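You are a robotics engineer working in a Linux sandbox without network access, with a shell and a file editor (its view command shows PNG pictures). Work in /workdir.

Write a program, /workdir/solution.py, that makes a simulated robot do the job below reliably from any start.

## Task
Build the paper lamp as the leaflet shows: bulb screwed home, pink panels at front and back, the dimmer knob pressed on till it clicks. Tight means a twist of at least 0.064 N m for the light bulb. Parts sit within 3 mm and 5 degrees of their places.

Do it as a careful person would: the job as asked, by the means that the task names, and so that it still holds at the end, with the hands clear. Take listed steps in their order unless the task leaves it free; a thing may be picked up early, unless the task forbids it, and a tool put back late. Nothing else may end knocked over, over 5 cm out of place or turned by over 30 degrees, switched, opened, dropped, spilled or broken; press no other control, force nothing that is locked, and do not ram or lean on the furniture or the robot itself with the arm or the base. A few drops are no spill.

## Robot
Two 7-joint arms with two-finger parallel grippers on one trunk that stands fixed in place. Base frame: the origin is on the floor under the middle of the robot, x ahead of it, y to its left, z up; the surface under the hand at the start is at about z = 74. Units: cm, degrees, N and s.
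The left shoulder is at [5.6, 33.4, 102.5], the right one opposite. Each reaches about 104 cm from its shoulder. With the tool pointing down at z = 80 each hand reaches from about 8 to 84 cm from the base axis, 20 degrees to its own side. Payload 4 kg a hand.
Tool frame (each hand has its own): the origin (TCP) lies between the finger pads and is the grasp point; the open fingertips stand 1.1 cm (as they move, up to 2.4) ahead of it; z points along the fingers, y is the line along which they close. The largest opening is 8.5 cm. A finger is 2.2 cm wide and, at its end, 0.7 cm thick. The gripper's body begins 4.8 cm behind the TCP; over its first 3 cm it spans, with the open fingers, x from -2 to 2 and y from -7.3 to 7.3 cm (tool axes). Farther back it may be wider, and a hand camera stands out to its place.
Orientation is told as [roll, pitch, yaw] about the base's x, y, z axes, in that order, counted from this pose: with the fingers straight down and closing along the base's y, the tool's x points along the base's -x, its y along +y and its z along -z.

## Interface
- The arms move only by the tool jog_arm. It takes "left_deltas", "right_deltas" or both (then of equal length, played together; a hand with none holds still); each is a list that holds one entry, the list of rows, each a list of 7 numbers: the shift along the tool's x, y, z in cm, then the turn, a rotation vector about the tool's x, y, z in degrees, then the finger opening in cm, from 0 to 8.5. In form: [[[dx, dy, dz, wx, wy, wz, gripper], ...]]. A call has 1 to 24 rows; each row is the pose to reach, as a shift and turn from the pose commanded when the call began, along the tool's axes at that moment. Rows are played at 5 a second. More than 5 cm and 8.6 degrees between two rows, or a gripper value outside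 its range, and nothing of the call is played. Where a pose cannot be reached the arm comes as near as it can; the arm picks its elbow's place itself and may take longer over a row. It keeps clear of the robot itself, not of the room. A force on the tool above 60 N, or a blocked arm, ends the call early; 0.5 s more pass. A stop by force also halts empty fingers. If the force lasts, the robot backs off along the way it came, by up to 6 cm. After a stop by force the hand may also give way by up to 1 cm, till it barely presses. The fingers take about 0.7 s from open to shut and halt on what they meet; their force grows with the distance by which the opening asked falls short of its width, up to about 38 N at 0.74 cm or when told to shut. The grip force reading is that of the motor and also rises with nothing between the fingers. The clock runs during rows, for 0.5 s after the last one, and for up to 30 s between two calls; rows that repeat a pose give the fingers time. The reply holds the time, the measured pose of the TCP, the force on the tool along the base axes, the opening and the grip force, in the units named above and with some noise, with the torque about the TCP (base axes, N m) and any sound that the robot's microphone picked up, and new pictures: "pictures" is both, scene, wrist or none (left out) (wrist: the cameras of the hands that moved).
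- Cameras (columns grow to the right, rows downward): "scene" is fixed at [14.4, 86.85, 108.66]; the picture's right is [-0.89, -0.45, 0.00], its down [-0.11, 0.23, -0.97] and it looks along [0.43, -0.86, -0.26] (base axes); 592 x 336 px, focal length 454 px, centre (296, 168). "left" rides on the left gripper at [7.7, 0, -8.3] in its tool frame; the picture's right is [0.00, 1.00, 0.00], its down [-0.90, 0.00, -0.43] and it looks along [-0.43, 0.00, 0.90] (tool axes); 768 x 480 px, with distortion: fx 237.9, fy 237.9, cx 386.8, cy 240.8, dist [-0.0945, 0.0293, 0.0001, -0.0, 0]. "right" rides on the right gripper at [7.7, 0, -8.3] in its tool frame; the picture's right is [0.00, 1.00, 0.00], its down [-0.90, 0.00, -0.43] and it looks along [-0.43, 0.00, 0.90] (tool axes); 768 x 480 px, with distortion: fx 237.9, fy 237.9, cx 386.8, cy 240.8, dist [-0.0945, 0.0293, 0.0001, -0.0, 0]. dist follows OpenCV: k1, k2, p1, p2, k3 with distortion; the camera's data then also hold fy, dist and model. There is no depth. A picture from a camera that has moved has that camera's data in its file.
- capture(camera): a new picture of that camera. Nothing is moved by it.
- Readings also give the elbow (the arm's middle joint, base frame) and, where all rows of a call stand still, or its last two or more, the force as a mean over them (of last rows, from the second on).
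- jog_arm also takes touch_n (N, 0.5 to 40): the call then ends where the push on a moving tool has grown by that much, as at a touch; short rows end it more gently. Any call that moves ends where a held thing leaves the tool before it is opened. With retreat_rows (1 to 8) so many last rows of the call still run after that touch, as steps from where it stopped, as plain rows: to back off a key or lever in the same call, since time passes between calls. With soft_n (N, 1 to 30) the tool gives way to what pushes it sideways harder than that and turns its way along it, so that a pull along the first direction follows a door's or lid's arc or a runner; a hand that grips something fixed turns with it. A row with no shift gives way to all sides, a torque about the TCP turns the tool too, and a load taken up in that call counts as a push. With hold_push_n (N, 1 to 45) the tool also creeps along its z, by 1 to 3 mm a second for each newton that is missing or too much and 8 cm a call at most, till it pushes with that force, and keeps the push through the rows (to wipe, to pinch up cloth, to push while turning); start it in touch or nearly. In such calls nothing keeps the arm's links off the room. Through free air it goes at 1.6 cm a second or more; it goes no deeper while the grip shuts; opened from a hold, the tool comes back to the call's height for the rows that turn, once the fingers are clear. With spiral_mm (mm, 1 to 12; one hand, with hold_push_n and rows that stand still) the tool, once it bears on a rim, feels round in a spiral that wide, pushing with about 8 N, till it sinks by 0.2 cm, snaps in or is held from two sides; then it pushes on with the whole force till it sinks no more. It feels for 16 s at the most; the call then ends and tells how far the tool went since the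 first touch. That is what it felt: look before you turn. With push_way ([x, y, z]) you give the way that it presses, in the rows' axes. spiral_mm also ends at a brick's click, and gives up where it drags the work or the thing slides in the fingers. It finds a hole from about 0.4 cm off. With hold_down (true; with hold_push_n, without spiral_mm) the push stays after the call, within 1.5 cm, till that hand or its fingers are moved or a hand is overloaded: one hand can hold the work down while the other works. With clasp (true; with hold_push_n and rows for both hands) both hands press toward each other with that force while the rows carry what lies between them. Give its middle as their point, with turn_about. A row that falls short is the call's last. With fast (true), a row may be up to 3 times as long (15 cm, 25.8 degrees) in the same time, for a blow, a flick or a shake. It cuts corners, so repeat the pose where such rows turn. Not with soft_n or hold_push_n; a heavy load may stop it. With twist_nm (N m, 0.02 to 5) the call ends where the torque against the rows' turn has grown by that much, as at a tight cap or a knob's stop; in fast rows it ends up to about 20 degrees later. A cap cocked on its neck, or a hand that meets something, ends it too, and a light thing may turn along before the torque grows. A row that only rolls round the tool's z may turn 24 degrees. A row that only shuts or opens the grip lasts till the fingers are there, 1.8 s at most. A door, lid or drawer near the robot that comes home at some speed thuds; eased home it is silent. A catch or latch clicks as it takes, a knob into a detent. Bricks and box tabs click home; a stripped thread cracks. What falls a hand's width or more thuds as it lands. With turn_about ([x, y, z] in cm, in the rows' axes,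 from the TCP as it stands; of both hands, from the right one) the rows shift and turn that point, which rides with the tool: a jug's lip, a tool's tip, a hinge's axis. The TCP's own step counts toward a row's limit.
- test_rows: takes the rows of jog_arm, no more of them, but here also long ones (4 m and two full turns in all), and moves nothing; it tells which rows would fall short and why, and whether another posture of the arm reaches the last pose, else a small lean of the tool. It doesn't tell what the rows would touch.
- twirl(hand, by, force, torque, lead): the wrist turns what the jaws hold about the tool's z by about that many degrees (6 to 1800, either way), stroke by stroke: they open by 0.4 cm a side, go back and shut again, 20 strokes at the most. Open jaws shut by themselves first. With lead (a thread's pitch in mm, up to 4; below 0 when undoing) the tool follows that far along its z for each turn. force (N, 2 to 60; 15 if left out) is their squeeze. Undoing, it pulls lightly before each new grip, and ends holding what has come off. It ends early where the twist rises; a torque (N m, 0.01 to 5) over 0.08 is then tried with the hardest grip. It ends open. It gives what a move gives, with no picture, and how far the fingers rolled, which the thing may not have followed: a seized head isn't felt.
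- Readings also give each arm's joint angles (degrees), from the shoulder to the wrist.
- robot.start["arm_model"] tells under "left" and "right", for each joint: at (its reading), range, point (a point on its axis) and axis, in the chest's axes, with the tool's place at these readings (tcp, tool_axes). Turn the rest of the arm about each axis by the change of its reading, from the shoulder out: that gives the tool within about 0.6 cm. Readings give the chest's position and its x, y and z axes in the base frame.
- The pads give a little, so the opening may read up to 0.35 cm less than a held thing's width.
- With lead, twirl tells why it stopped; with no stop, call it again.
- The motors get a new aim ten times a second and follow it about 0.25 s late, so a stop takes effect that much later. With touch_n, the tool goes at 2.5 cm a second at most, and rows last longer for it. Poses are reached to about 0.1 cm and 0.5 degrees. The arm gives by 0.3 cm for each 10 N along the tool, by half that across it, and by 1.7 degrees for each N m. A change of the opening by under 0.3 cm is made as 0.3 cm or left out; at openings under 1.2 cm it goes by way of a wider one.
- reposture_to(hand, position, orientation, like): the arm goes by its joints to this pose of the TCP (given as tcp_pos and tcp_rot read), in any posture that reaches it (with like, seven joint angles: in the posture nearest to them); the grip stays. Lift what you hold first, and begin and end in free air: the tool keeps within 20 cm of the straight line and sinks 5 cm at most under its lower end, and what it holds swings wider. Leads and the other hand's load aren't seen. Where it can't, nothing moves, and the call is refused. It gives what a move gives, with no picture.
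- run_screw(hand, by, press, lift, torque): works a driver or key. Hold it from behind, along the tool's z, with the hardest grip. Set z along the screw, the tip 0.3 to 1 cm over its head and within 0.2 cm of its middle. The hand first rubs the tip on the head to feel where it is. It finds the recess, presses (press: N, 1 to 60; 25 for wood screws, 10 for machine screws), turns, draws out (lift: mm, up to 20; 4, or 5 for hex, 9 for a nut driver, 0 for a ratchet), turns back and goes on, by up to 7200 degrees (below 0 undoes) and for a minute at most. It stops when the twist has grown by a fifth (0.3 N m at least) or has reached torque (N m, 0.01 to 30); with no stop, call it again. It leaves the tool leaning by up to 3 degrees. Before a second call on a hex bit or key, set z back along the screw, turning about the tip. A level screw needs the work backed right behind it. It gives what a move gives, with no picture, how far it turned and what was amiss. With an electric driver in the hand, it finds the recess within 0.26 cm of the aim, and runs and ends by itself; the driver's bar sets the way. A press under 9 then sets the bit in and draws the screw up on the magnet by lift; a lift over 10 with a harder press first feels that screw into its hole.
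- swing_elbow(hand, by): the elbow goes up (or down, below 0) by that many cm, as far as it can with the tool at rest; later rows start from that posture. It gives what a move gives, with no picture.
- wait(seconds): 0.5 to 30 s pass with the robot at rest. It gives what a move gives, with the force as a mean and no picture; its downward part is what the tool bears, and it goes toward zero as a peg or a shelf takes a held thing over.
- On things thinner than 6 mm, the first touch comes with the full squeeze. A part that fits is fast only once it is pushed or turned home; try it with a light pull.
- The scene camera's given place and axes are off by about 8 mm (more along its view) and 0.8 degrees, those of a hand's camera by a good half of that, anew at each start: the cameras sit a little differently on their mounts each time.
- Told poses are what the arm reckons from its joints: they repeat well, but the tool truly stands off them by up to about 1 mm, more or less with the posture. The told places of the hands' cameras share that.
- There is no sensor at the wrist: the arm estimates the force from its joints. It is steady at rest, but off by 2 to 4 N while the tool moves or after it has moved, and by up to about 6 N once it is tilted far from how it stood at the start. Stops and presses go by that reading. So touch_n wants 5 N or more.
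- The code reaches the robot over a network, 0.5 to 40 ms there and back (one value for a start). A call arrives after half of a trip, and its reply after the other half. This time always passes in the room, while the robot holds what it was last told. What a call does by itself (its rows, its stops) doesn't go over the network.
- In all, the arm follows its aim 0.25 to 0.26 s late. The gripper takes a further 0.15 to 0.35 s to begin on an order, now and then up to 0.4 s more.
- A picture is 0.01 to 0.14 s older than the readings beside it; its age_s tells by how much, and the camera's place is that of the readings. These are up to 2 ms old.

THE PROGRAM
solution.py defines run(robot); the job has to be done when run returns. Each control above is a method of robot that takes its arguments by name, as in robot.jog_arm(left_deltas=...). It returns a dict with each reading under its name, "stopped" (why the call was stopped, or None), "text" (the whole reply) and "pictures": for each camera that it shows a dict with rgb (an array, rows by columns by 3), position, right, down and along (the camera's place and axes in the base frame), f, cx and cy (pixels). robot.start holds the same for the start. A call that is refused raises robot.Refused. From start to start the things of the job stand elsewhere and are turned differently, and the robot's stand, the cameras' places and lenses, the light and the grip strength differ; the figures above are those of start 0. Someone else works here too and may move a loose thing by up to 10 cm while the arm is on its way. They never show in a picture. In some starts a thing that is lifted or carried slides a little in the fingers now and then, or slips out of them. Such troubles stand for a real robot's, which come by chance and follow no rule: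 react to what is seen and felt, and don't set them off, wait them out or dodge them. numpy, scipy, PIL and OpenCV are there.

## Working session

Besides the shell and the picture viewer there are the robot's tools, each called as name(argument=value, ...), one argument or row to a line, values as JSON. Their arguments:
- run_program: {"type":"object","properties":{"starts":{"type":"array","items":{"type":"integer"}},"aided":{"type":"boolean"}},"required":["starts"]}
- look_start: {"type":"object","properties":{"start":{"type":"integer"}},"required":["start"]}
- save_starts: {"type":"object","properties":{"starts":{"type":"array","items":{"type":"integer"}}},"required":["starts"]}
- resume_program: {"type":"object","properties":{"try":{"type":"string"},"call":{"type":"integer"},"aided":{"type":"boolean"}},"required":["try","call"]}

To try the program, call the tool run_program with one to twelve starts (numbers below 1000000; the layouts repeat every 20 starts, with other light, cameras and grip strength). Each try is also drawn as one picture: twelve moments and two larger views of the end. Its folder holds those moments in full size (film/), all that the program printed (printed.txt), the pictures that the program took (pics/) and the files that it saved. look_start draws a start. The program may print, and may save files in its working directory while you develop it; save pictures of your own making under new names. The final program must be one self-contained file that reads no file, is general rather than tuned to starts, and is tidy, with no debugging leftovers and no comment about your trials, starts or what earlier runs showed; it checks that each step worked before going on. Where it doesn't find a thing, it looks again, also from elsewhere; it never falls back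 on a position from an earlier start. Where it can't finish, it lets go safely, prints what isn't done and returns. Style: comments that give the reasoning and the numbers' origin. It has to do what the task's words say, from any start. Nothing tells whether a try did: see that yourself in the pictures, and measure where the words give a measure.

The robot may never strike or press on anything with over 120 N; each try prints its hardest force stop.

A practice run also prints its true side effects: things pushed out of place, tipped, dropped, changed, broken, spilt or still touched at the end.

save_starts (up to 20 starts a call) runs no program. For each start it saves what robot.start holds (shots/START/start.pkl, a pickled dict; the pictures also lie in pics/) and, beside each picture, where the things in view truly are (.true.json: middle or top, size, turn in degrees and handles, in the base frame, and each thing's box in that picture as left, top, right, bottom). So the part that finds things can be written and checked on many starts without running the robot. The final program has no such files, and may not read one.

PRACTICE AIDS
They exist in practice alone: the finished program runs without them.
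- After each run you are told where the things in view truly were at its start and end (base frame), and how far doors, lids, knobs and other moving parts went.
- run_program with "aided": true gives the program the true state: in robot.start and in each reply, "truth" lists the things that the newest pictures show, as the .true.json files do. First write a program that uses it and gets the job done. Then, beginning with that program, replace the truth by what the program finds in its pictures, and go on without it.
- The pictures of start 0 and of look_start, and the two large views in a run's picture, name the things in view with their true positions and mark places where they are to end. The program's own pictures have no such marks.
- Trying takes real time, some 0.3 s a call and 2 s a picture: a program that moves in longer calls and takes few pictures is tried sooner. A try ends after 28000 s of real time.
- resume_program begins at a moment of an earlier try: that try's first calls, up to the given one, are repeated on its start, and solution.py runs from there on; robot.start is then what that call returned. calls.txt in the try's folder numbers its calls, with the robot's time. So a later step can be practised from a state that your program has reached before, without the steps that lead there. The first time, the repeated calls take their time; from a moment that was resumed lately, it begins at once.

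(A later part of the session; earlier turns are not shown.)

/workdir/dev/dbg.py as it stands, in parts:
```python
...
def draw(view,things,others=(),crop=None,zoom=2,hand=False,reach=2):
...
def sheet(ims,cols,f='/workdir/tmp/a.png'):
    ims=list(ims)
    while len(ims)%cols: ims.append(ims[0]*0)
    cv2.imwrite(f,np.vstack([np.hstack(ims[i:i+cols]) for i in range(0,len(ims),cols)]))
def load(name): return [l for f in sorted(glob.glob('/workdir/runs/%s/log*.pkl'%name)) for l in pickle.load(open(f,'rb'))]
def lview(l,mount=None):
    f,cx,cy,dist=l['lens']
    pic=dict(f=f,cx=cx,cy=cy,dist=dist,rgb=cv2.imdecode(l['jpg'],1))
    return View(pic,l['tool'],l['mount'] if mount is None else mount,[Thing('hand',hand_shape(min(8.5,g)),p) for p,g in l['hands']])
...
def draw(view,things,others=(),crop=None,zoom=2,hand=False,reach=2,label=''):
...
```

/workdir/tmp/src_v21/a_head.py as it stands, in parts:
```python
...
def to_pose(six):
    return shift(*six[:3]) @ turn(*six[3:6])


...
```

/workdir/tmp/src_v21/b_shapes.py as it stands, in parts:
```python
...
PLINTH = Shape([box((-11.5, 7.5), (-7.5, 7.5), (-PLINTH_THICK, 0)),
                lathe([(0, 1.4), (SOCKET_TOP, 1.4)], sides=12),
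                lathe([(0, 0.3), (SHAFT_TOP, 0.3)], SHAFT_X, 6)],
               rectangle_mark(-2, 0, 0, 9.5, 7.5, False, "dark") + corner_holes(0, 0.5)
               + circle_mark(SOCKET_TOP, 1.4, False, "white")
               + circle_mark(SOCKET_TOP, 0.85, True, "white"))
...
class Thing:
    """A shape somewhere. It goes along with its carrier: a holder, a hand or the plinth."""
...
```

```bash
cd /workdir && cat src/f_job.py | sed -n 1,330p
```

```text
# ------------------------------------------------------------------------------- handling

APPROACH = 7.0      # a grasp is come at in a straight line from this far above
LIFT = RACK_DEPTH + SLIDE       # takes a part out of the deepest slot even if it slides
# Where to try next if a part does not go in, as poses in its seat's frame; the clearance is
# about 0.1 cm. The tenons guide a panel along its width, so it is only tried across and askew.
PECKS = [shift(*radius * turn(z=first + angle)[:2, 0])
         for radius, first in ((0.11, 0), (0.15, 45), (0.24, 0), (0.3, 45))
         for angle in (0, 180, 90, 270)]
PANEL_PECKS = [shift(y=y) @ turn(z=angle)
               for angle in (0, 0.7, -0.7) for y in (0.1, -0.1, 0.2, -0.2, 0)]


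class Kind:
    """How one kind of part is handled.

    width, opening, squeeze: what the gripper reads on it, opens to, and is asked to shut to.
    entry: how far above its seat it meets the mouth. turns: the ways round in which it fits.
    grasps: poses of the tool in the part's frame; makeshifts: more of them, less safe or less
    handy. play: how far it may be off in the fingers, along and about the tool's axes; flat pads
    leave it only the plane between them, but for the camera's error.
    """

    def __init__(self, shape, width, opening, squeeze, entry, turns, grasps, makeshifts=(),
                 play=(0.5, 0.07, 0.5, 0.5, 6, 0.2), pecks=PECKS):
        self.shape, self.width, self.opening, self.squeeze = shape, width, opening, squeeze
        self.entry, self.turns, self.play, self.pecks = entry, turns, play, pecks
        self.grasps = [(grasp, 0) for grasp in grasps] + [(grasp, 3) for grasp in makeshifts]

    def is_gripped(self, opening):
        return (self.width + self.squeeze) / 2 < opening < self.width + 0.35


def above(pose, distance):
    """A tool pose moved upward in the plane between its pads, so that a part slides out."""
    closing = pose[:3, 1]
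    return shift(*distance * unit(UP - closing * closing[2])) @ pose


def every(degrees):
    return [turn(z=angle) for angle in range(0, 360, degrees)]


def either_end(poses):
    """The poses in a post's frame, and the same counted from its other end."""
    return poses + [shift(z=POST_BODY) @ turn(x=180) @ pose for pose in poses]


def grasps_at(point, ahead, spin, pitches):
    """Grasps that have a point of the part on the tool's axis, `ahead` of the TCP."""
    return [spun @ tool_pose(point, pitch=pitch) @ shift(z=-ahead)
            for spun in every(spin) for pitch in pitches]


def tip_grasps(y, height, width, spin, pitches):
    """Grasps whose fingertips, 2.2 cm wide, reach down to a height and no farther."""
    return [grasp for pitch in pitches for grasp in grasps_at(
        (0, y, height + 1.1 * abs(np.sin(np.radians(pitch)))), fingertip(width), spin, [pitch])]


# The glass gets about 20 N, the rest the full grip. A lying bulb or a fallen post is taken at a
# slant, so that the hand is at a slant too, and not level, when the part is upright. In a tight
# spot the pads may take the globe high, or askew by as much as its neck tapers.
BULBS = Kind(BULB, 3.4, 4.8, 3.1, 0.9, every(30),
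             grasps_at((0, 0, 0), 1.25, 45, (0, 30, -30, -38, -48, 53, 63, 78, -78)),
             [turn(*skew * RESTS[BULB][0][2, :3]) @ grasp for skew in (0, -22, 22)
              for grasp in grasps_at((0, 0, 0), 1.7, 180, (63, 78, 90, -48, -63, -78, -90))],
             (0.4, 0.05, 0.4, 5, 8, 5))
KNOBS = Kind(KNOB, 2.55, 4.2, 0, 0.85, every(45), tip_grasps(0, 0.3, 2.55, 30, [0]))
POSTS = Kind(POST, 2.0, 3.3, 0, TENON, either_end(every(90)),
             grasps_at((0, 0, 13.3), 0, 90, (0, -12, -25, -38)),
             either_end(grasps_at((0, 0, 11.5), 2.4, 90, (-38, -45, -55, 45, 55))
                        + [grasp for z in (7.5, 10, 12.8)
                           for grasp in grasps_at((0, 0, z), 1.75, 90, (-90, 90))]))
PANELS = Kind(PANEL, 0.4, 2.8, 0, POST_BODY, every(180),
              grasps_at((0, 0, 12.6), 0, 180, (15, 0, -12, -25, -38)), pecks=PANEL_PECKS)
FRAMES = Kind(FRAME, 2.6, 4.6, 0, TENON, every(90),
              [grasp for y in (-5.3, 5.3) for grasp in tip_grasps(y, 0.2, 2.6, 90, (0, -10, -20))],
              play=(0.5, 0.05, 0.5, 2, 6, 0.5))
LIDS = Kind(LID, 2.16, 4.2, 0, LID_LIP, every(90), tip_grasps(0, 0.7, 2.2, 30, (0, -15, -30)),
            play=(0.3, 0.05, 0.3, 2, 6, 6))


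class Part(Thing):
    def __init__(self, name, kind, local=None, carrier=None):
        super().__init__(name, kind.shape, local, carrier)
        self.kind = kind


class Transfer:
    """Takes one part to a seat. That is given in the frame of `base`, or else is a place on the
    table."""

    def __init__(self, bench, part, seat, base=None):
        self.bench, self.part, self.kind = bench, part, part.kind
        self.place = Thing("seat", part.shape, seat, base)
        self.hand, self.grasp, self.origin = None, None, copy.copy(part)
        # The height at which the part is just clear of the lamp: a panel has to pass between the
        # tenons before it meets the grooves. It comes in higher by as much as it may have slid.
        self.clear = self.kind.entry + (TENON if self.kind is PANELS else 0)
        self.hover = self.clear + (SLIDE if self.kind in (POSTS, PANELS) else 2.5)
        self.turns = self.kind.turns if base else [turn()]

    def over_seat(self, height, offset=shift()):
        """The tool's pose that has the held part this high over its seat."""
        return self.place.pose @ shift(z=height) @ offset @ inv(self.part.local)

    def effort(self, hand, pose, rise):
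        """What speaks against coming down to a pose from `rise` above: strain and crowding."""
        strain = max(hand.strain(pose), hand.strain(above(pose, rise)))
        if strain == np.inf:
            return strain
        way = [above(pose, height) for height in np.linspace(0, rise, 5)]
        gaps = np.minimum(hand.gaps(way, self.kind.opening, [self.part]),
                          hand.gaps([pose], self.kind.width, [self.part]))
        return strain + 3 * np.maximum(0, 1.2 - gaps[1:]).sum() if gaps.min() > 0.05 else np.inf

    def options(self):
        """The hands, grasps and turns of the part that might do, the easiest first."""
        options = []
        for hand, (grasp, risk) in itertools.product(self.bench.hands, self.kind.grasps):
            taking = risk + self.effort(hand, self.part.pose @ grasp, APPROACH)
            for turned in self.turns if taking < np.inf else ():
                put = self.place.pose @ turned @ grasp
                # The other hand looks from its side, and sees best along the closing direction.
                setting = self.effort(hand, put, self.hover) + 1.5 * put[0, 1] ** 2
                if setting < np.inf:
                    options.append((taking + setting, hand, grasp, turned))
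        return sorted(options, key=lambda option: option[0])

    def plan(self, limit=np.inf):
        """Chooses the easiest option whose whole way is clear and within the arm's reach, and
        tells whether there is one with an effort under the limit."""
        for effort, hand, grasp, turned in self.options()[:40]:
            if effort > limit:
                break
            take, put = self.part.pose @ grasp, self.place.pose @ turned @ grasp
            there = hand.route(hand.swing, above(take, APPROACH), self.kind.opening)
            onward = hand.route(hand.swing_at(above(take, LIFT)), raised(put, self.hover),
                                self.kind.width, (self.part, inv(grasp)))
            if there is not None and onward is not None:
                if hand.has_room([*there, take, take, *onward, put, put]):
                    self.hand, self.grasp = hand, turned @ grasp
                    self.part.local = self.part.local @ inv(turned)
                    return True
        return False

    def look_at_part(self):
        """Measures the part again from near, since it may have been moved. Posts and panels show
        badly from above, so they are measured by what they stand in, if by anything."""
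        part, things = self.part, self.bench.things
        seen = part.carrier if self.kind in (POSTS, PANELS) else part
        if seen:
            before = seen.pose
            spread = (0.5, 0.5, 0.1, 4, 4, 0) if seen.carrier else ON_TABLE
            support = fit([self.hand.look()], seen, things, spread, shift(*before[:3, 3]))
            if support < GLIMPSED or norm((seen.pose - before)[:3, 3]) > 1.5:
                seen.pose = before
                raise Setback(f"the {seen.name} is not where it was")

    def pick(self):
        hand, part = self.hand, self.part
        hand.grip(self.kind.opening)
        if not hand.travel(above(part.pose @ self.grasp, APPROACH)):
            raise Setback(f"the hand did not get to the {part.name}")
        for high, low in ((APPROACH, APPROACH / 2), (APPROACH / 2, 0)):
            self.look_at_part()
            goal = part.pose @ self.grasp
            hand.line(above(goal, high))
            if not hand.line(above(goal, low), 0.5, touch_n=8):
                raise Setback(f"the hand met something over the {part.name}")
        hand.settle(goal, 0.1)
        hand.grip(self.kind.squeeze)
        if not self.kind.is_gripped(hand.reading("opening")):
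            raise Setback(f"the fingers missed the {part.name}")
        self.origin = copy.copy(part)
        part.carrier, part.local, part.stands_true, hand.held = hand, inv(self.grasp), False, part
        hand.line(above(hand.pose, LIFT), 0.7)

    def gauge(self):
        """Measures the lamp, and the part in the fingers, in the same pictures. The part may have
        turned between the pads or slid down, which a fit finds only from a start near it."""
        hand, part, held = self.hand, self.part, self.part.local
        views = self.bench.view_lamp(hand)
        if self.kind is BULBS:
            # The globe hides the neck from the hand's own camera, so that it takes two views
            # from the side to tell how the bulb leans.
            self.bench.watch(hand, part, [self.over_seat(0)], elsewhere=True)
            views += self.bench.view_lamp(hand)[1:]
        scene = views, part, self.bench.things, self.kind.play, hand.pose
        fit_from([hand.pose @ turn(y=angle) @ held
                  for angle in (0, 6, -6, 12, -12, 20, -20, 30, -30, 42, -42)], *scene)
        slid = [raised(part.pose, -length) for length in (0, 0.6, 1.2, 1.8, 2.4, 3.0, -0.6)]
        if fit_from(slid, *scene) < GLIMPSED:
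            part.local = held
        if self.kind is BULBS:      # it is round, so a turn about its axis is only the fit's noise
            part.local = part.local @ turn(z=-heading(inv(held) @ part.local))

    def height(self):
        return self.part.pose[2, 3] - self.place.pose[2, 3]

    def come_over_seat(self, height):
        """Brings the part over its seat by a clear way, and the other hand to watch it."""
        hand, seated, name = self.hand, self.over_seat(0), self.part.name
        room = hand.gaps([seated], leave_out=[self.part]).min()
        if 180 - lean(seated) > MOST_TILT + 6 or room < -0.3:
            raise Setback(f"the {name} has slid too far in the fingers")
        if not hand.travel(self.over_seat(height)):
            raise Setback(f"the hand did not get to the lamp with the {name}")
        self.bench.watch(hand, self.part, [seated])

    def insert(self):
        """Lowers the part to just over the mouth of its seat and then into it, measuring before
        each move. Where it lands on a rim instead, it is lifted and tried again, after the second
        time a little aside: sliding it over the rim would drag the lamp along."""
        hand, entry = self.hand, self.kind.entry
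        self.come_over_seat(self.hover)
        for count, offset in enumerate([shift()] * 3 + self.kind.pecks):
            if count % 4 == 3 and self.kind is not PANELS:      # a panel only shows face on
                self.bench.watch(hand, self.part, [self.over_seat(0)], elsewhere=True)
            before = self.over_seat(0)
            self.gauge()
            change = to_six(inv(before) @ self.over_seat(0))
            if norm(change[:3]) > 1 or norm(change[3:]) > 8:
                self.come_over_seat(self.clear + 2)
            height = max(self.height(), entry + 0.5)
            hand.settle(self.over_seat(height, offset), point=self.part.local[:3, 3])
            if height > entry + 1:
                if hand.lower(height - entry - 0.5, 0.3, 6):
                    continue
            elif self.sink():
                return
            hand.line(raised(hand.pose, max(0.6, entry + 0.6 - self.height())), 1.0)
        raise Setback(f"the {self.part.name} does not go into its seat")

    def sink(self):
        """Lowers the part from just over the mouth, and tells whether it is in."""
        hand, entry = self.hand, self.kind.entry
        if self.kind is PANELS:
            # A corner that catches on a post turns the panel in the fingers, with little force.
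            # So any touch is a miss, and the panel is looked at when 1 cm deep in its grooves.
            if not hand.lower(self.height() - entry + 1, 0.15, 6):
                return False
            self.gauge()
            if self.height() > entry - 0.6 or lean(self.part.pose) > 2.5:
                return False
            hand.lower(self.height() - 1, 0.5, 6)
        # A part that only just meets the rim is guided in by its chamfer, under a second push.
        for touch in (6, 8):
            hand.lower(self.height() + 0.3, 0.15, touch)
            if self.height() < 0.3:
                return True
        # A panel that seems to stop just short of the bottom has slid down in the fingers.
        return self.kind is PANELS and self.height() < 1.5

    def release(self):
        self.hand.let_loose()
        self.hand.grip(self.kind.opening)
        self.hand.line(above(self.hand.pose, APPROACH), 1.5)

    def is_seated(self):
        """Whether the part, as last measured, is within the task's 3 mm and 5 degrees, with half
        that again for the measuring; it then counts as part of the lamp. The bulb may still
        lean, as it stands loose."""
        off = to_six(inv(self.place.pose) @ self.part.pose) / (2.5 if self.kind is BULBS else 1)
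        if norm(off[:3]) > 0.45 or norm(off[3:]) > 5:
            return False
        self.part.carrier, self.part.local = self.place.carrier, self.place.local
        self.part.stands_true = self.kind in (POSTS, FRAMES)
        return True

    def check(self):
        """Measures the part where it has come to rest, if in doubt from a second side too."""
        part, bench = self.part, self.bench
        for again in (False, True):
            part.carrier, part.local = self.place.carrier, self.place.local
            if again:
                bench.watch(self.hand, part, [], elsewhere=True)
            support = fit(bench.view_lamp(self.hand), part, bench.things, (0.3, 0.3, 0.4, 2, 2, 2))
            if support > GLIMPSED and self.is_seated():
                return
        raise Setback(f"the {part.name} does not sit right")

    def set_down(self, pose):
        """Lowers the held part to a pose until it touches, and lets go; on the rim of a slot it
        is tried a little aside. If there is no way to the pose, it goes down where it is."""
        hand, high = self.hand, RACK_DEPTH + MARGIN
        if hand.travel(raised(pose, high) @ inv(self.part.local)):
            for offset in [shift(), *PECKS]:
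                hand.line(raised(pose @ offset, high) @ inv(self.part.local), 1.0)
                if hand.lower(high + 0.3, 0.2, 5) or self.part.pose[2, 3] < pose[2, 3] + 1:
                    break
        else:
            hand.lower(hand.pose[2, 3] - self.bench.table, 0.3, 5)
        self.release()

    def back_off(self):
        """Leaves the hand empty and clear; a part that it holds goes back where it was."""
        hand = self.hand
        if hand and hand.held:
            with contextlib.suppress(Setback):      # if it slips out now, it is looked for anyway
                hand.line(raised(hand.pose, 1.0))
                return self.set_down(self.origin.pose)
        if hand:
            hand.grip(self.kind.opening)
            hand.line(above(hand.pose, 4.0), 1.5)


# ------------------------------------------------------------------------------------ job

# Where the left hand looks from (x, y, pitch), the right one opposite; 104 cm clears the kit.
LOOKOUTS = ((40, 36, 0), (60, 28, -10), (42, 16, 0), (56, 44, -15), (60, 15, -20), (32, 26, 10))
# Views of the socket for calibration (toward the shoulder, up, tilt, twist). Twists and
# distances that differ tell the camera's place from the plinth's. The low one keeps the whole
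# hand over the plinth, so it is safe before anything else is known.
CALIBRATION = ((7, 21, 22, 140), (7, 21, 22, 70), (6, 21, 35, 0), (0, 9, 8, 0))
BULB_LOOSE, BULB_HOME = 5.55, 4.75      # the globe's middle over the plinth


class Bench:
    """The robot, and what is known of the things on the table."""

    def __init__(self, robot):
        self.robot, self.state, self.heard = robot, robot.start, ""
        self.table, self.things, self.views = TABLE_Z, [], []
        self.hands = [Hand(self, "left"), Hand(self, "right")]
        self.plinth = Thing("plinth", PLINTH)
        self.holder, self.rack = Thing("post holder", HOLDER), Thing("panel rack", RACK)
        self.posts = [Part("post", POSTS, shift(x), self.holder) for x in HOLDER_SLOTS]
        self.panels = [Part("panel", PANELS, shift(x, 0, -RACK_DEPTH) @ turn(z=90), self.rack)
```

```bash
cd /workdir && cat > tmp/v1.py <<'E'
exec(open('dev/dbg.py').read())
def cls(v):
    L=v.looks;im=np.zeros(v.rgb.shape)
    for k,c in dict(table=(0,90,0),dark=(30,60,140),light=(120,200,230),white=(255,255,255),brass=(0,255,255),pink=(255,0,255)).items(): im+=L[k][...,None]*c
    return np.clip(im,0,255).astype(np.uint8)[::-1,::-1]
ims=[]
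for n,i in (('036_start5071',10),('036_start5124',3)):
    l=load(n)[i];v=lview(l)
    ims+=[v.rgb[::-1,::-1,::-1].astype(np.uint8),cls(v)]
sheet(ims,2)
E
python tmp/v1.py
```

```text
(no output)
```

View /workdir/tmp/a.png

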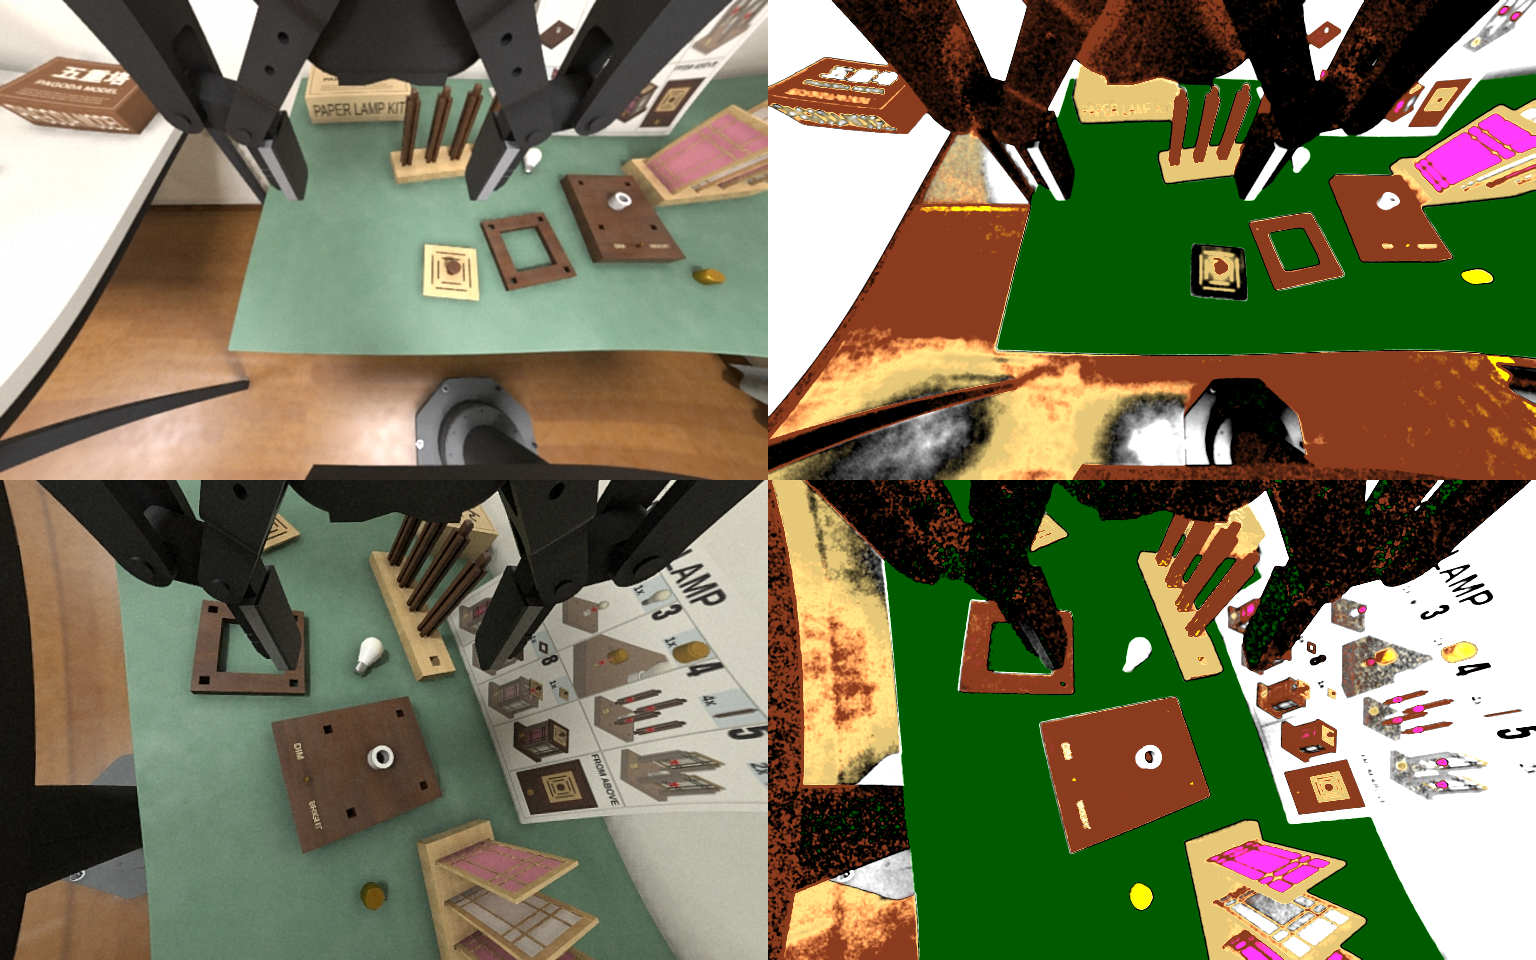

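```bash
cd /workdir && cat src/f_job.py | sed -n 330,720p
```

```text
        self.panels = [Part("panel", PANELS, shift(x, 0, -RACK_DEPTH) @ turn(z=90), self.rack)
                       for x in RACK_SLOTS]
        self.frame, self.lid = Part("top frame", FRAMES), Part("lid", LIDS)
        self.bulb, self.knob = Part("bulb", BULBS), Part("knob", KNOBS)

    def do(self, control, **arguments):
        self.state = getattr(self.robot, control)(**arguments)
        lines = self.state["text"].splitlines()
        self.heard += "".join(line for line in lines if line.startswith("heard"))
        return self.state

    def look_from(self, lookout):
        x, y, pitch = lookout
        for hand in self.hands:
            pose = tool_pose((x, y * hand.side, 104), pitch=pitch)
            if not hand.held and hand.travel(pose, push=False):
                self.views = self.views[-5:] + [hand.look()]

    def search(self, thing, found):
        """Looks from one place after another until `found` says that the views show the thing."""
        for lookout in LOOKOUTS:
            if self.views and found():
                return
            self.look_from(lookout)
        if not found():
            raise Unfinished(f"the {thing.name} is nowhere to be seen")

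    def find(self, thing, riders=(), spread=ON_TABLE):
        known = self.things + [t for t in (thing, *riders) if t not in self.things]
        self.search(thing, lambda: (thing is self.bulb and self.bulb_in_holder(known))
                    or locate(thing, self.views, self.table, known, spread))
        self.things = known

    def bulb_in_holder(self, things):
        before = self.bulb.carrier, self.bulb.local
        self.bulb.carrier, self.bulb.local = self.holder, shift(BULB_SLOT, 0, 2.95)
        views = best_views(self.views, self.bulb, things)
        globe = carry(self.bulb.pose, list(itertools.product((-0.7, 0.7), repeat=3)))
        others = [thing for thing in things if thing is not self.bulb]
        if min(view.share("white", globe, others)[0] for view in views) > 0.6:
            if fit(views, self.bulb, things, (0.3, 0.3, 0.2, 3, 3, 0)) > FOUND:
                return True
        self.bulb.carrier, self.bulb.local = before
        return False

    def calibrate(self, hand):
        """Finds where the hand's camera truly sits, and tells whether the views agree on it."""
        socket = self.plinth.pose[:3, 3]
        back = unit((hand.shoulder - socket) * (1, 1, 0))
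        views = []
        for aside, height, tilt, twist in CALIBRATION:
            hand.line(from_swing(np.r_[socket + aside * back + height * UP,
                                       tilt * np.cross(UP, back)[:2], twist * hand.side]))
            views.append(hand.look())
        hand.line(raised(hand.pose, 14))
        hand.travel(hand.home)
        mount, plinth = hand.mount, self.plinth.pose

        def place(x):
            hand.mount = mount @ to_pose(x[:6])
            self.plinth.pose = plinth @ shift(*x[6:9]) @ turn(z=x[9])
            for view in views:
                view.pose = view.tool @ hand.mount

        support = align([(view, self.plinth) for view in views], place,
                        (0.5, 0.5, 1, 0.6, 0.6, 0.6, 1, 1, 0.2, 2), (16, 10, 6, 3, 2, 2), [])
        if support < 0.8:
            place(np.zeros(10))
        return views if support >= 0.8 else None

    def survey(self):
        """Calibrates the cameras and finds everything, the large things first."""
        for hand in self.hands[::-1]:
            hand.take_working_posture()
        to_do, views = list(self.hands), []
        for _ in range(3):
            self.views = []
            self.find(self.plinth, spread=(1.5, 1.5, 0.5, 1, 1, 6))
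            self.plinth.pose = levelled(self.plinth.pose)
            self.plinth.local[2, 3] = self.table + PLINTH_THICK
            while to_do and (taken := self.calibrate(to_do[0])):
                views.append(taken[2])
                to_do.pop(0)
            if not to_do:
                break
        else:
            raise Unfinished("the pictures of the plinth do not agree")
        self.table, self.views = self.plinth.pose[2, 3] - PLINTH_THICK, views
        for lookout in LOOKOUTS[:2]:
            self.look_from(lookout)
        leaflet = Thing("leaflet", LEAFLET)     # only in the way, so it need not be found
        if locate(leaflet, self.views, self.table, self.things + [leaflet]):
            self.things.append(leaflet)
        for post in self.posts:
            post.stands_true = True
        self.find(self.holder, self.posts)
        self.find(self.rack, self.panels)
        self.sort_panels()
        for part in (self.frame, self.lid, self.bulb, self.knob):
            self.find(part)

    def sort_panels(self):
        """Puts the two white panels before the two pink ones. In the rack they hide each other,
        so it may take views from more sides."""
        for _ in range(3):
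            shares = {panel: pinkness(panel, self.views, self.things) for panel in self.panels}
            self.panels.sort(key=shares.get)
            if shares[self.panels[2]] - shares[self.panels[1]] > 0.35:
                for panel, colour in zip(self.panels, ("white", "white", "pink", "pink")):
                    panel.name = f"{colour} panel"
                return
            self.look_around(self.rack.pose[:3, 3])
            confirm(self.rack, self.views, self.things)
        raise Unfinished("the panels' colours cannot be told apart")

    def look_around(self, point):
        """New views of a spot from five sides and from above. The hands stay over 20 cm from
        the table, since something there is not where it is taken to be."""
        self.views = []
        target = np.r_[point[:2], self.table + 5]
        for azimuth, tilts in ((180, [5]), *itertools.product(range(90, 271, 45), [(25, 40)])):
            options = []
            for hand, *aim in itertools.product(self.hands, tilts, (34, 39), range(0, 360, 45)):
                pose = hand.aiming(target, azimuth, *aim)
                if hand.strain(pose) < 5 and hand.gaps([pose]).min() > 3:
                    options.append((hand.strain(pose) - aim[0] / 10, hand, pose))
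            for _, hand, pose in sorted(options, key=lambda option: option[0]):
                if hand.travel(pose):
                    hand.grip(8.5)
                    self.views.append(hand.look())
                    break

    def watch(self, hand, part, poses, elsewhere=False):
        """Sends the other hand to where its camera sees the part and the lamp well, clear of the
        poses that the hand will take. It looks along the fingers' closing direction, since a part
        can only slip across that; with `elsewhere`, from another side than it does now."""
        watcher, target = hand.other, part.pose[:3, 3]
        taken = elsewhere * watcher.pose[:3, 2]
        watcher.grip(8.5)
        options = []
        for aim in itertools.product(range(60, 301, 20), (35, 50, 62), (25, 33), range(0, 360, 60)):
            pose = watcher.aiming(target, *aim)
            strain = watcher.strain(pose)
            if (strain < 3.5 and hand.gap_to_other([hand.pose, *poses], pose) > 5
                    and watcher.gaps([pose]).min() > 2.5):
                view = watcher.imagine(pose, [hand.body(), watcher.body(pose)])
                options.append((0.4 * strain + aim[2] / 10 + 4 * (taken @ pose[:3, 2]) ** 2
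                                - 2.5 * (hand.pose[:3, 1] @ pose[:3, 2]) ** 2
                                - 5 * view.in_sight(part, self.things)
                                - 2 * view.in_sight(self.plinth, self.things), pose))
        for _, pose in sorted(options, key=lambda option: option[0])[:15]:
            if watcher.travel(pose, push=False):
                break

    def view_lamp(self, hand):
        """Two new views, with the lamp placed by the hand's own and the other hung on the lamp.
        The top frame hides the lamp from the hand that holds it; then the other view is first
        hung on the frame, and helps to place the lamp."""
        own, side, things = hand.look(), hand.other.look(), self.things
        helps = (hand.held is self.frame
                 and fit([own], self.frame, things, FRAMES.play, hand.pose) > FOUND
                 and anchor(side, self.frame, things) > GLIMPSED)
        before = self.plinth.pose = levelled(self.plinth.pose)
        spread = 0.5, 0.5, 0.1, 0.2, 0.2, 1
        if fit([own, side] if helps else [own], self.plinth, things, spread) < GLIMPSED:
            self.plinth.pose = before
            raise Setback("the plinth is not where it was")
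        return [own, side] if anchor(side, self.plinth, things) > GLIMPSED else [own]

    def take_stock(self, part, slots=()):
        """After a setback: finds the part, and what stands about it, in new pictures. It may be
        in one of the slots near which it was last, or rest on the table, or lie anyhow."""
        things = self.things
        self.things = others = [thing for thing in things if thing is not part]
        spot, may_rest = part.pose[:3, 3], part.shape in RESTS
        self.look_around(spot)
        for thing in (self.plinth, self.holder, self.rack):
            # Beyond 45 cm from the spot a thing shows too small to be measured well.
            in_sight = sum(view.in_sight(thing, others) > 0.4 for view in self.views)
            if (in_sight > 1 and norm(thing.pose[:3, 3] - spot) < 45
                    and not confirm(thing, self.views, others)):
                locate(thing, self.views, self.table, others)
        in_slots = [pose for slot in slots for pose in poses_in_slot(slot.pose)
                    if (slot.carrier or not may_rest) and norm(slot.pose[:2, 3] - spot[:2]) < 8]
        # In an empty slot the neighbours' edges can lend a support of up to 0.5.
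        self.search(part, lambda: (
            locate_among(in_slots, part, self.views, things, least=0.67)
            or may_rest and locate(part, self.views, self.table, things)
            or locate_among(filled_poses(part.shape, self.views, spot, self.table, others),
                            part, self.views, things)))
        self.things = things

    def lay_out(self, part, seat):
        """Moves a part that lies badly to a free place, turned so that it is easy to take to its
        seat. Gives the transfer there, planned, or None."""
        others = [thing for thing in self.things if thing is not part]
        outline = np.vstack([solid.points for solid in part.shape.solids])
        points = carry(part.pose, outline)
        lying = shift(*-points.mean(0)[:2], self.table - points[:, 2].min()) @ part.pose

        def crowding(spot):
            middle = np.r_[spot, self.table + 1]
            room = min(thing.shape.gap(carry(inv(thing.pose), middle)) for thing in others)
            return norm(middle - self.plinth.pose[:3, 3]) / 10 - min(room, part.shape.radius + 7)

        spots = []
        for spot in sorted(itertools.product(range(37, 62, 3), range(-45, 46, 3)), key=crowding):
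            if len(spots) < 5 and all(norm(np.subtract(spot, other)) > 8 for other in spots):
                spots.append(spot)
        stand_in, places = copy.copy(part), []
        self.things = others
        for spot, turned in itertools.product(spots, every(45)):
            stand_in.carrier, stand_in.local = None, shift(*spot) @ turned @ lying
            if min(thing.shape.gap(carry(inv(thing.pose) @ stand_in.pose, outline)).min()
                   for thing in others) > 2:
                for there in Transfer(self, part, stand_in.pose).options()[:1]:
                    for onward in Transfer(self, stand_in, seat, self.plinth).options()[:1]:
                        places.append((onward[0] + there[0] / 2, stand_in.pose))
        self.things = others + [part]
        for _, place in sorted(places, key=lambda entry: entry[0])[:8]:
            transfer = Transfer(self, part, place)
            if transfer.plan():
                return transfer
        return None

    def mount(self, part, seat):
        """Sets a part into its seat. One that no hand can take there as it lies is first laid
        out anew, and so is the bulb, once, if the arm would be near its limits."""
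        most_effort = 5.5 if part.kind is BULBS else np.inf
        for _ in range(6):
            for hand in self.hands:
                hand.unwind()
            transfer = Transfer(self, part, seat, self.plinth)
            try:
                if transfer.plan(most_effort):
                    transfer.pick()
                    transfer.insert()
                    transfer.release()
                    transfer.check()
                    return
                most_effort, reason = np.inf, f"neither hand has a clear way with the {part.name}"
                if not part.carrier and (aside := self.lay_out(part, seat)):
                    transfer = aside
                    transfer.pick()
                    transfer.set_down(transfer.place.pose)
                    self.take_stock(part)
            except Setback as setback:
                reason = str(setback)
                print(f"Setback: {reason}.")
                transfer.back_off()
                self.take_stock(part, (transfer.place, transfer.origin))
                if transfer.place.carrier and transfer.is_seated():
                    return
        raise Unfinished(reason)

    def go_over(self, part, height, level, opening):
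        """Takes a hand, fingers down, to a height above a level over a part's seat, and measures
        the lamp from there. Gives the hand, and the tool's pose at that level."""
        def pose(yaw):
            return tool_pose(carry(self.plinth.pose, part.local[:3, 3]) + level * UP, yaw=yaw)

        def effort(option):
            hand, yaw = option
            room = hand.gaps([pose(yaw)], opening, [self.bulb, self.knob]).min()
            way = norm(hand.swing - hand.swing_at(pose(yaw)))
            return hand.strain(pose(yaw)) + 3 * max(0, 2 - room) + way / 200

        for hand in self.hands:
            hand.unwind()
        for hand, yaw in sorted(itertools.product(self.hands, range(0, 360, 30)), key=effort)[:12]:
            hand.grip(opening)
            if hand.travel(raised(pose(yaw), height)):
                self.watch(hand, part, [pose(yaw) @ turned for turned in every(45)])
                self.view_lamp(hand)
                hand.settle(raised(pose(yaw), height))
                return hand, pose(yaw)
        raise Setback(f"neither hand gets over the {part.name}")

    def screw_bulb(self):
        """Turns the bulb until it is tight, and measures that it has gone down its thread."""
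        hand, goal = self.go_over(self.bulb, 5, 0.65, 5.5)
        if not hand.lower(5, 0.5, 8):
            hand.line(raised(hand.pose, 5), 1.5)
            raise Setback("the hand met something over the bulb")
        hand.settle(goal)
        # The thread takes about three turns of 2.6 mm. 0.08 N m is a quarter over the twist
        # asked for, and the most that the robot tries without its hardest grip on the glass.
        tight = any("twist" in (self.do("twirl", hand=hand.name, by=720, force=15, torque=0.08,
                                        lead=2.6)["stopped"] or "") for _ in range(3))
        hand.grip(5.5)
        hand.line(raised(hand.pose, 5), 1.5)
        self.bulb.local = shift(z=BULB_HOME)
        support = fit(self.view_lamp(hand), self.bulb, self.things, (0.2, 0.2, 0.5, 2, 2, 0))
        height = self.bulb.local[2, 3]
        self.bulb.local = shift(z=np.clip(height, BULB_HOME, BULB_LOOSE))
        if not tight or support < GLIMPSED or height > BULB_HOME + 0.3:
            raise Setback("the bulb is not screwed home")

    def press_knob(self):
        """Pushes the knob down with the shut fingers until its click is heard."""
        hand, _ = self.go_over(self.knob, 1.5, KNOB_HIGH + fingertip(0), 0)
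        hand.lower(2.2, 0.2, 6)
        # Each step adds about 4 N; the task names 45 N at most, and the arm stops at 60 N.
        for _ in range(20):
            if "snap" in self.heard or norm(hand.reading("force")) > 53:
                break
            hand.line(raised(hand.pose, -0.2))
        hand.line(raised(hand.pose, 6), 1.0)
        if "snap" not in self.heard:
            raise Setback("the knob has not clicked")

    def persist(self, step):
        """Tries a step on the lamp up to three times, with a new look at the plinth in between."""
        for _ in range(3):
            try:
                return step()
            except Setback as setback:
                reason = str(setback)
                print(f"Setback: {reason}.")
                self.look_around(self.plinth.pose[:3, 3])
                if not confirm(self.plinth, self.views, self.things):
                    self.find(self.plinth)
        raise Unfinished(reason)

    def build(self):
        """Works through the leaflet, and yields the name of each step once it is done."""
        self.survey()
        self.mount(self.bulb, shift(z=BULB_LOOSE))
        self.persist(self.screw_bulb)
        yield "bulb"
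        self.heard = ""
        self.mount(self.knob, shift(SHAFT_X, 0, 0.15))
        self.persist(self.press_knob)
        yield "knob"
        # The post nearest to the lamp goes first, so that the others are not in its way.
        posts = sorted(self.posts, key=lambda post: norm((post.pose - self.plinth.pose)[:2, 3]))
        for post, (a, b) in zip(posts, CORNERS):
            self.mount(post, shift(a * POST_PITCH, b * POST_PITCH))
        yield "posts"
        for panel, y in zip(self.panels[:2], (POST_PITCH, -POST_PITCH)):
            self.mount(panel, shift(0, y))
        yield "white panels"
        for panel, x in zip(self.panels[2:], (POST_PITCH, -POST_PITCH)):
            self.mount(panel, shift(x) @ turn(z=90))
        yield "pink panels"
        self.mount(self.frame, shift(z=POST_BODY))
        yield "top frame"
        self.mount(self.lid, shift(z=POST_BODY + FRAME_THICK))
        yield "lid"

    def withdraw(self):
        """Takes both hands away from the work; what one still holds is set down first."""
        for hand in self.hands:
            with contextlib.suppress(Setback, self.robot.Refused):
                if hand.held:
                    hand.lower(hand.pose[2, 3] - self.table, 0.3, 5)
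                    hand.let_loose()
                    hand.grip(hand.reading("opening") + 1.5)
                if not hand.travel(hand.home):
                    hand.take_working_posture()


def run(robot):
    bench = Bench(robot)
    to_do = ["bulb", "knob", "posts", "white panels", "pink panels", "top frame", "lid"]
    try:
        for step in bench.build():
            to_do.remove(step)
        print("The lamp is built.")
    except (Unfinished, robot.Refused) as reason:
        print(f"Stopped: {reason}. Not done: {', '.join(to_do)}.")
    bench.withdraw()
```

```bash
cd /workdir && grep -n "PLINTH" src/b_shapes.py; sed -n '/^# .*plinth/,/^BULB/p' src/b_shapes.py | head -60; cat > tmp/v2.py <<'E'
exec(open('dev/dbg.py').read())
L=load('036_start5124')
ims=[]
for i in (0,1,2,5):
    v=lview(L[i]);t=Thing('plinth',PLINTH,to_pose([52.19,-5.56,77.14 if i<2 else 76.6,0,0,-89.82]))
    ims.append(draw(v,[t],zoom=1,label=i))
sheet(ims,2)
E
python tmp/v2.py
```

```text
123:PLINTH_THICK, SOCKET_TOP, SHAFT_X, SHAFT_TOP = 2.6, 1.8, -9.2, 1.4
162:PLINTH = Shape([box((-11.5, 7.5), (-7.5, 7.5), (-PLINTH_THICK, 0)),
# Origins: plinth, the socket's axis on the top face, x to the back; post, its lower shoulder;
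# panel, the middle of its lower edge; frame and knob, the underside; lid, the underside of its
# plate; bulb, the globe's middle, z away from the cap; holder and rack, the top face;
# leaflet, the middle of its foot.
PLINTH = Shape([box((-11.5, 7.5), (-7.5, 7.5), (-PLINTH_THICK, 0)),
                lathe([(0, 1.4), (SOCKET_TOP, 1.4)], sides=12),
                lathe([(0, 0.3), (SHAFT_TOP, 0.3)], SHAFT_X, 6)],
               rectangle_mark(-2, 0, 0, 9.5, 7.5, False, "dark") + corner_holes(0, 0.5)
               + circle_mark(SOCKET_TOP, 1.4, False, "white")
               + circle_mark(SOCKET_TOP, 0.85, True, "white"))
POST = Shape([square_stack([(0, 1), (POST_BODY, 1)]),
              square_stack([(-TENON, 0.3), (0.25 - TENON, 0.45),
                            (POST_BODY + TENON - 0.25, 0.45), (POST_BODY + TENON, 0.3)])],
             groove_marks(), ("dark", "dark"))
PANEL = Shape([box((-PANEL_HALF, PANEL_HALF), (-0.2, 0.2), (0, PANEL_HIGH))], (), ("light",))
FRAME = Shape([box(*pair, (0, FRAME_THICK)) for rail in ((4, 6.6), (-6.6, -4))
               for pair in ((rail, (-6.6, 6.6)), ((-6.6, 6.6), rail))],
              rectangle_mark(0, 0, FRAME_THICK, 6.6, 6.6, False, "dark")
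              + rectangle_mark(0, 0, FRAME_THICK, 4, 4, True, "dark", darker=False)
              + corner_holes(FRAME_THICK, 0.55))
LID = Shape([square_stack([(0, 4.5), (0.4, 4.5)]), square_stack([(-LID_LIP, 3.9), (0, 3.9)]),
             lathe([(0.4, 0.8), (1.9, 1.15), (2.7, 1.15)], sides=10)],
            rectangle_mark(0, 0, 0.4, 4.5, 4.5, False, "light") + lid_slots())
BULB = Shape([lathe([(GLOBE * np.sin(a), GLOBE * np.cos(a))
```

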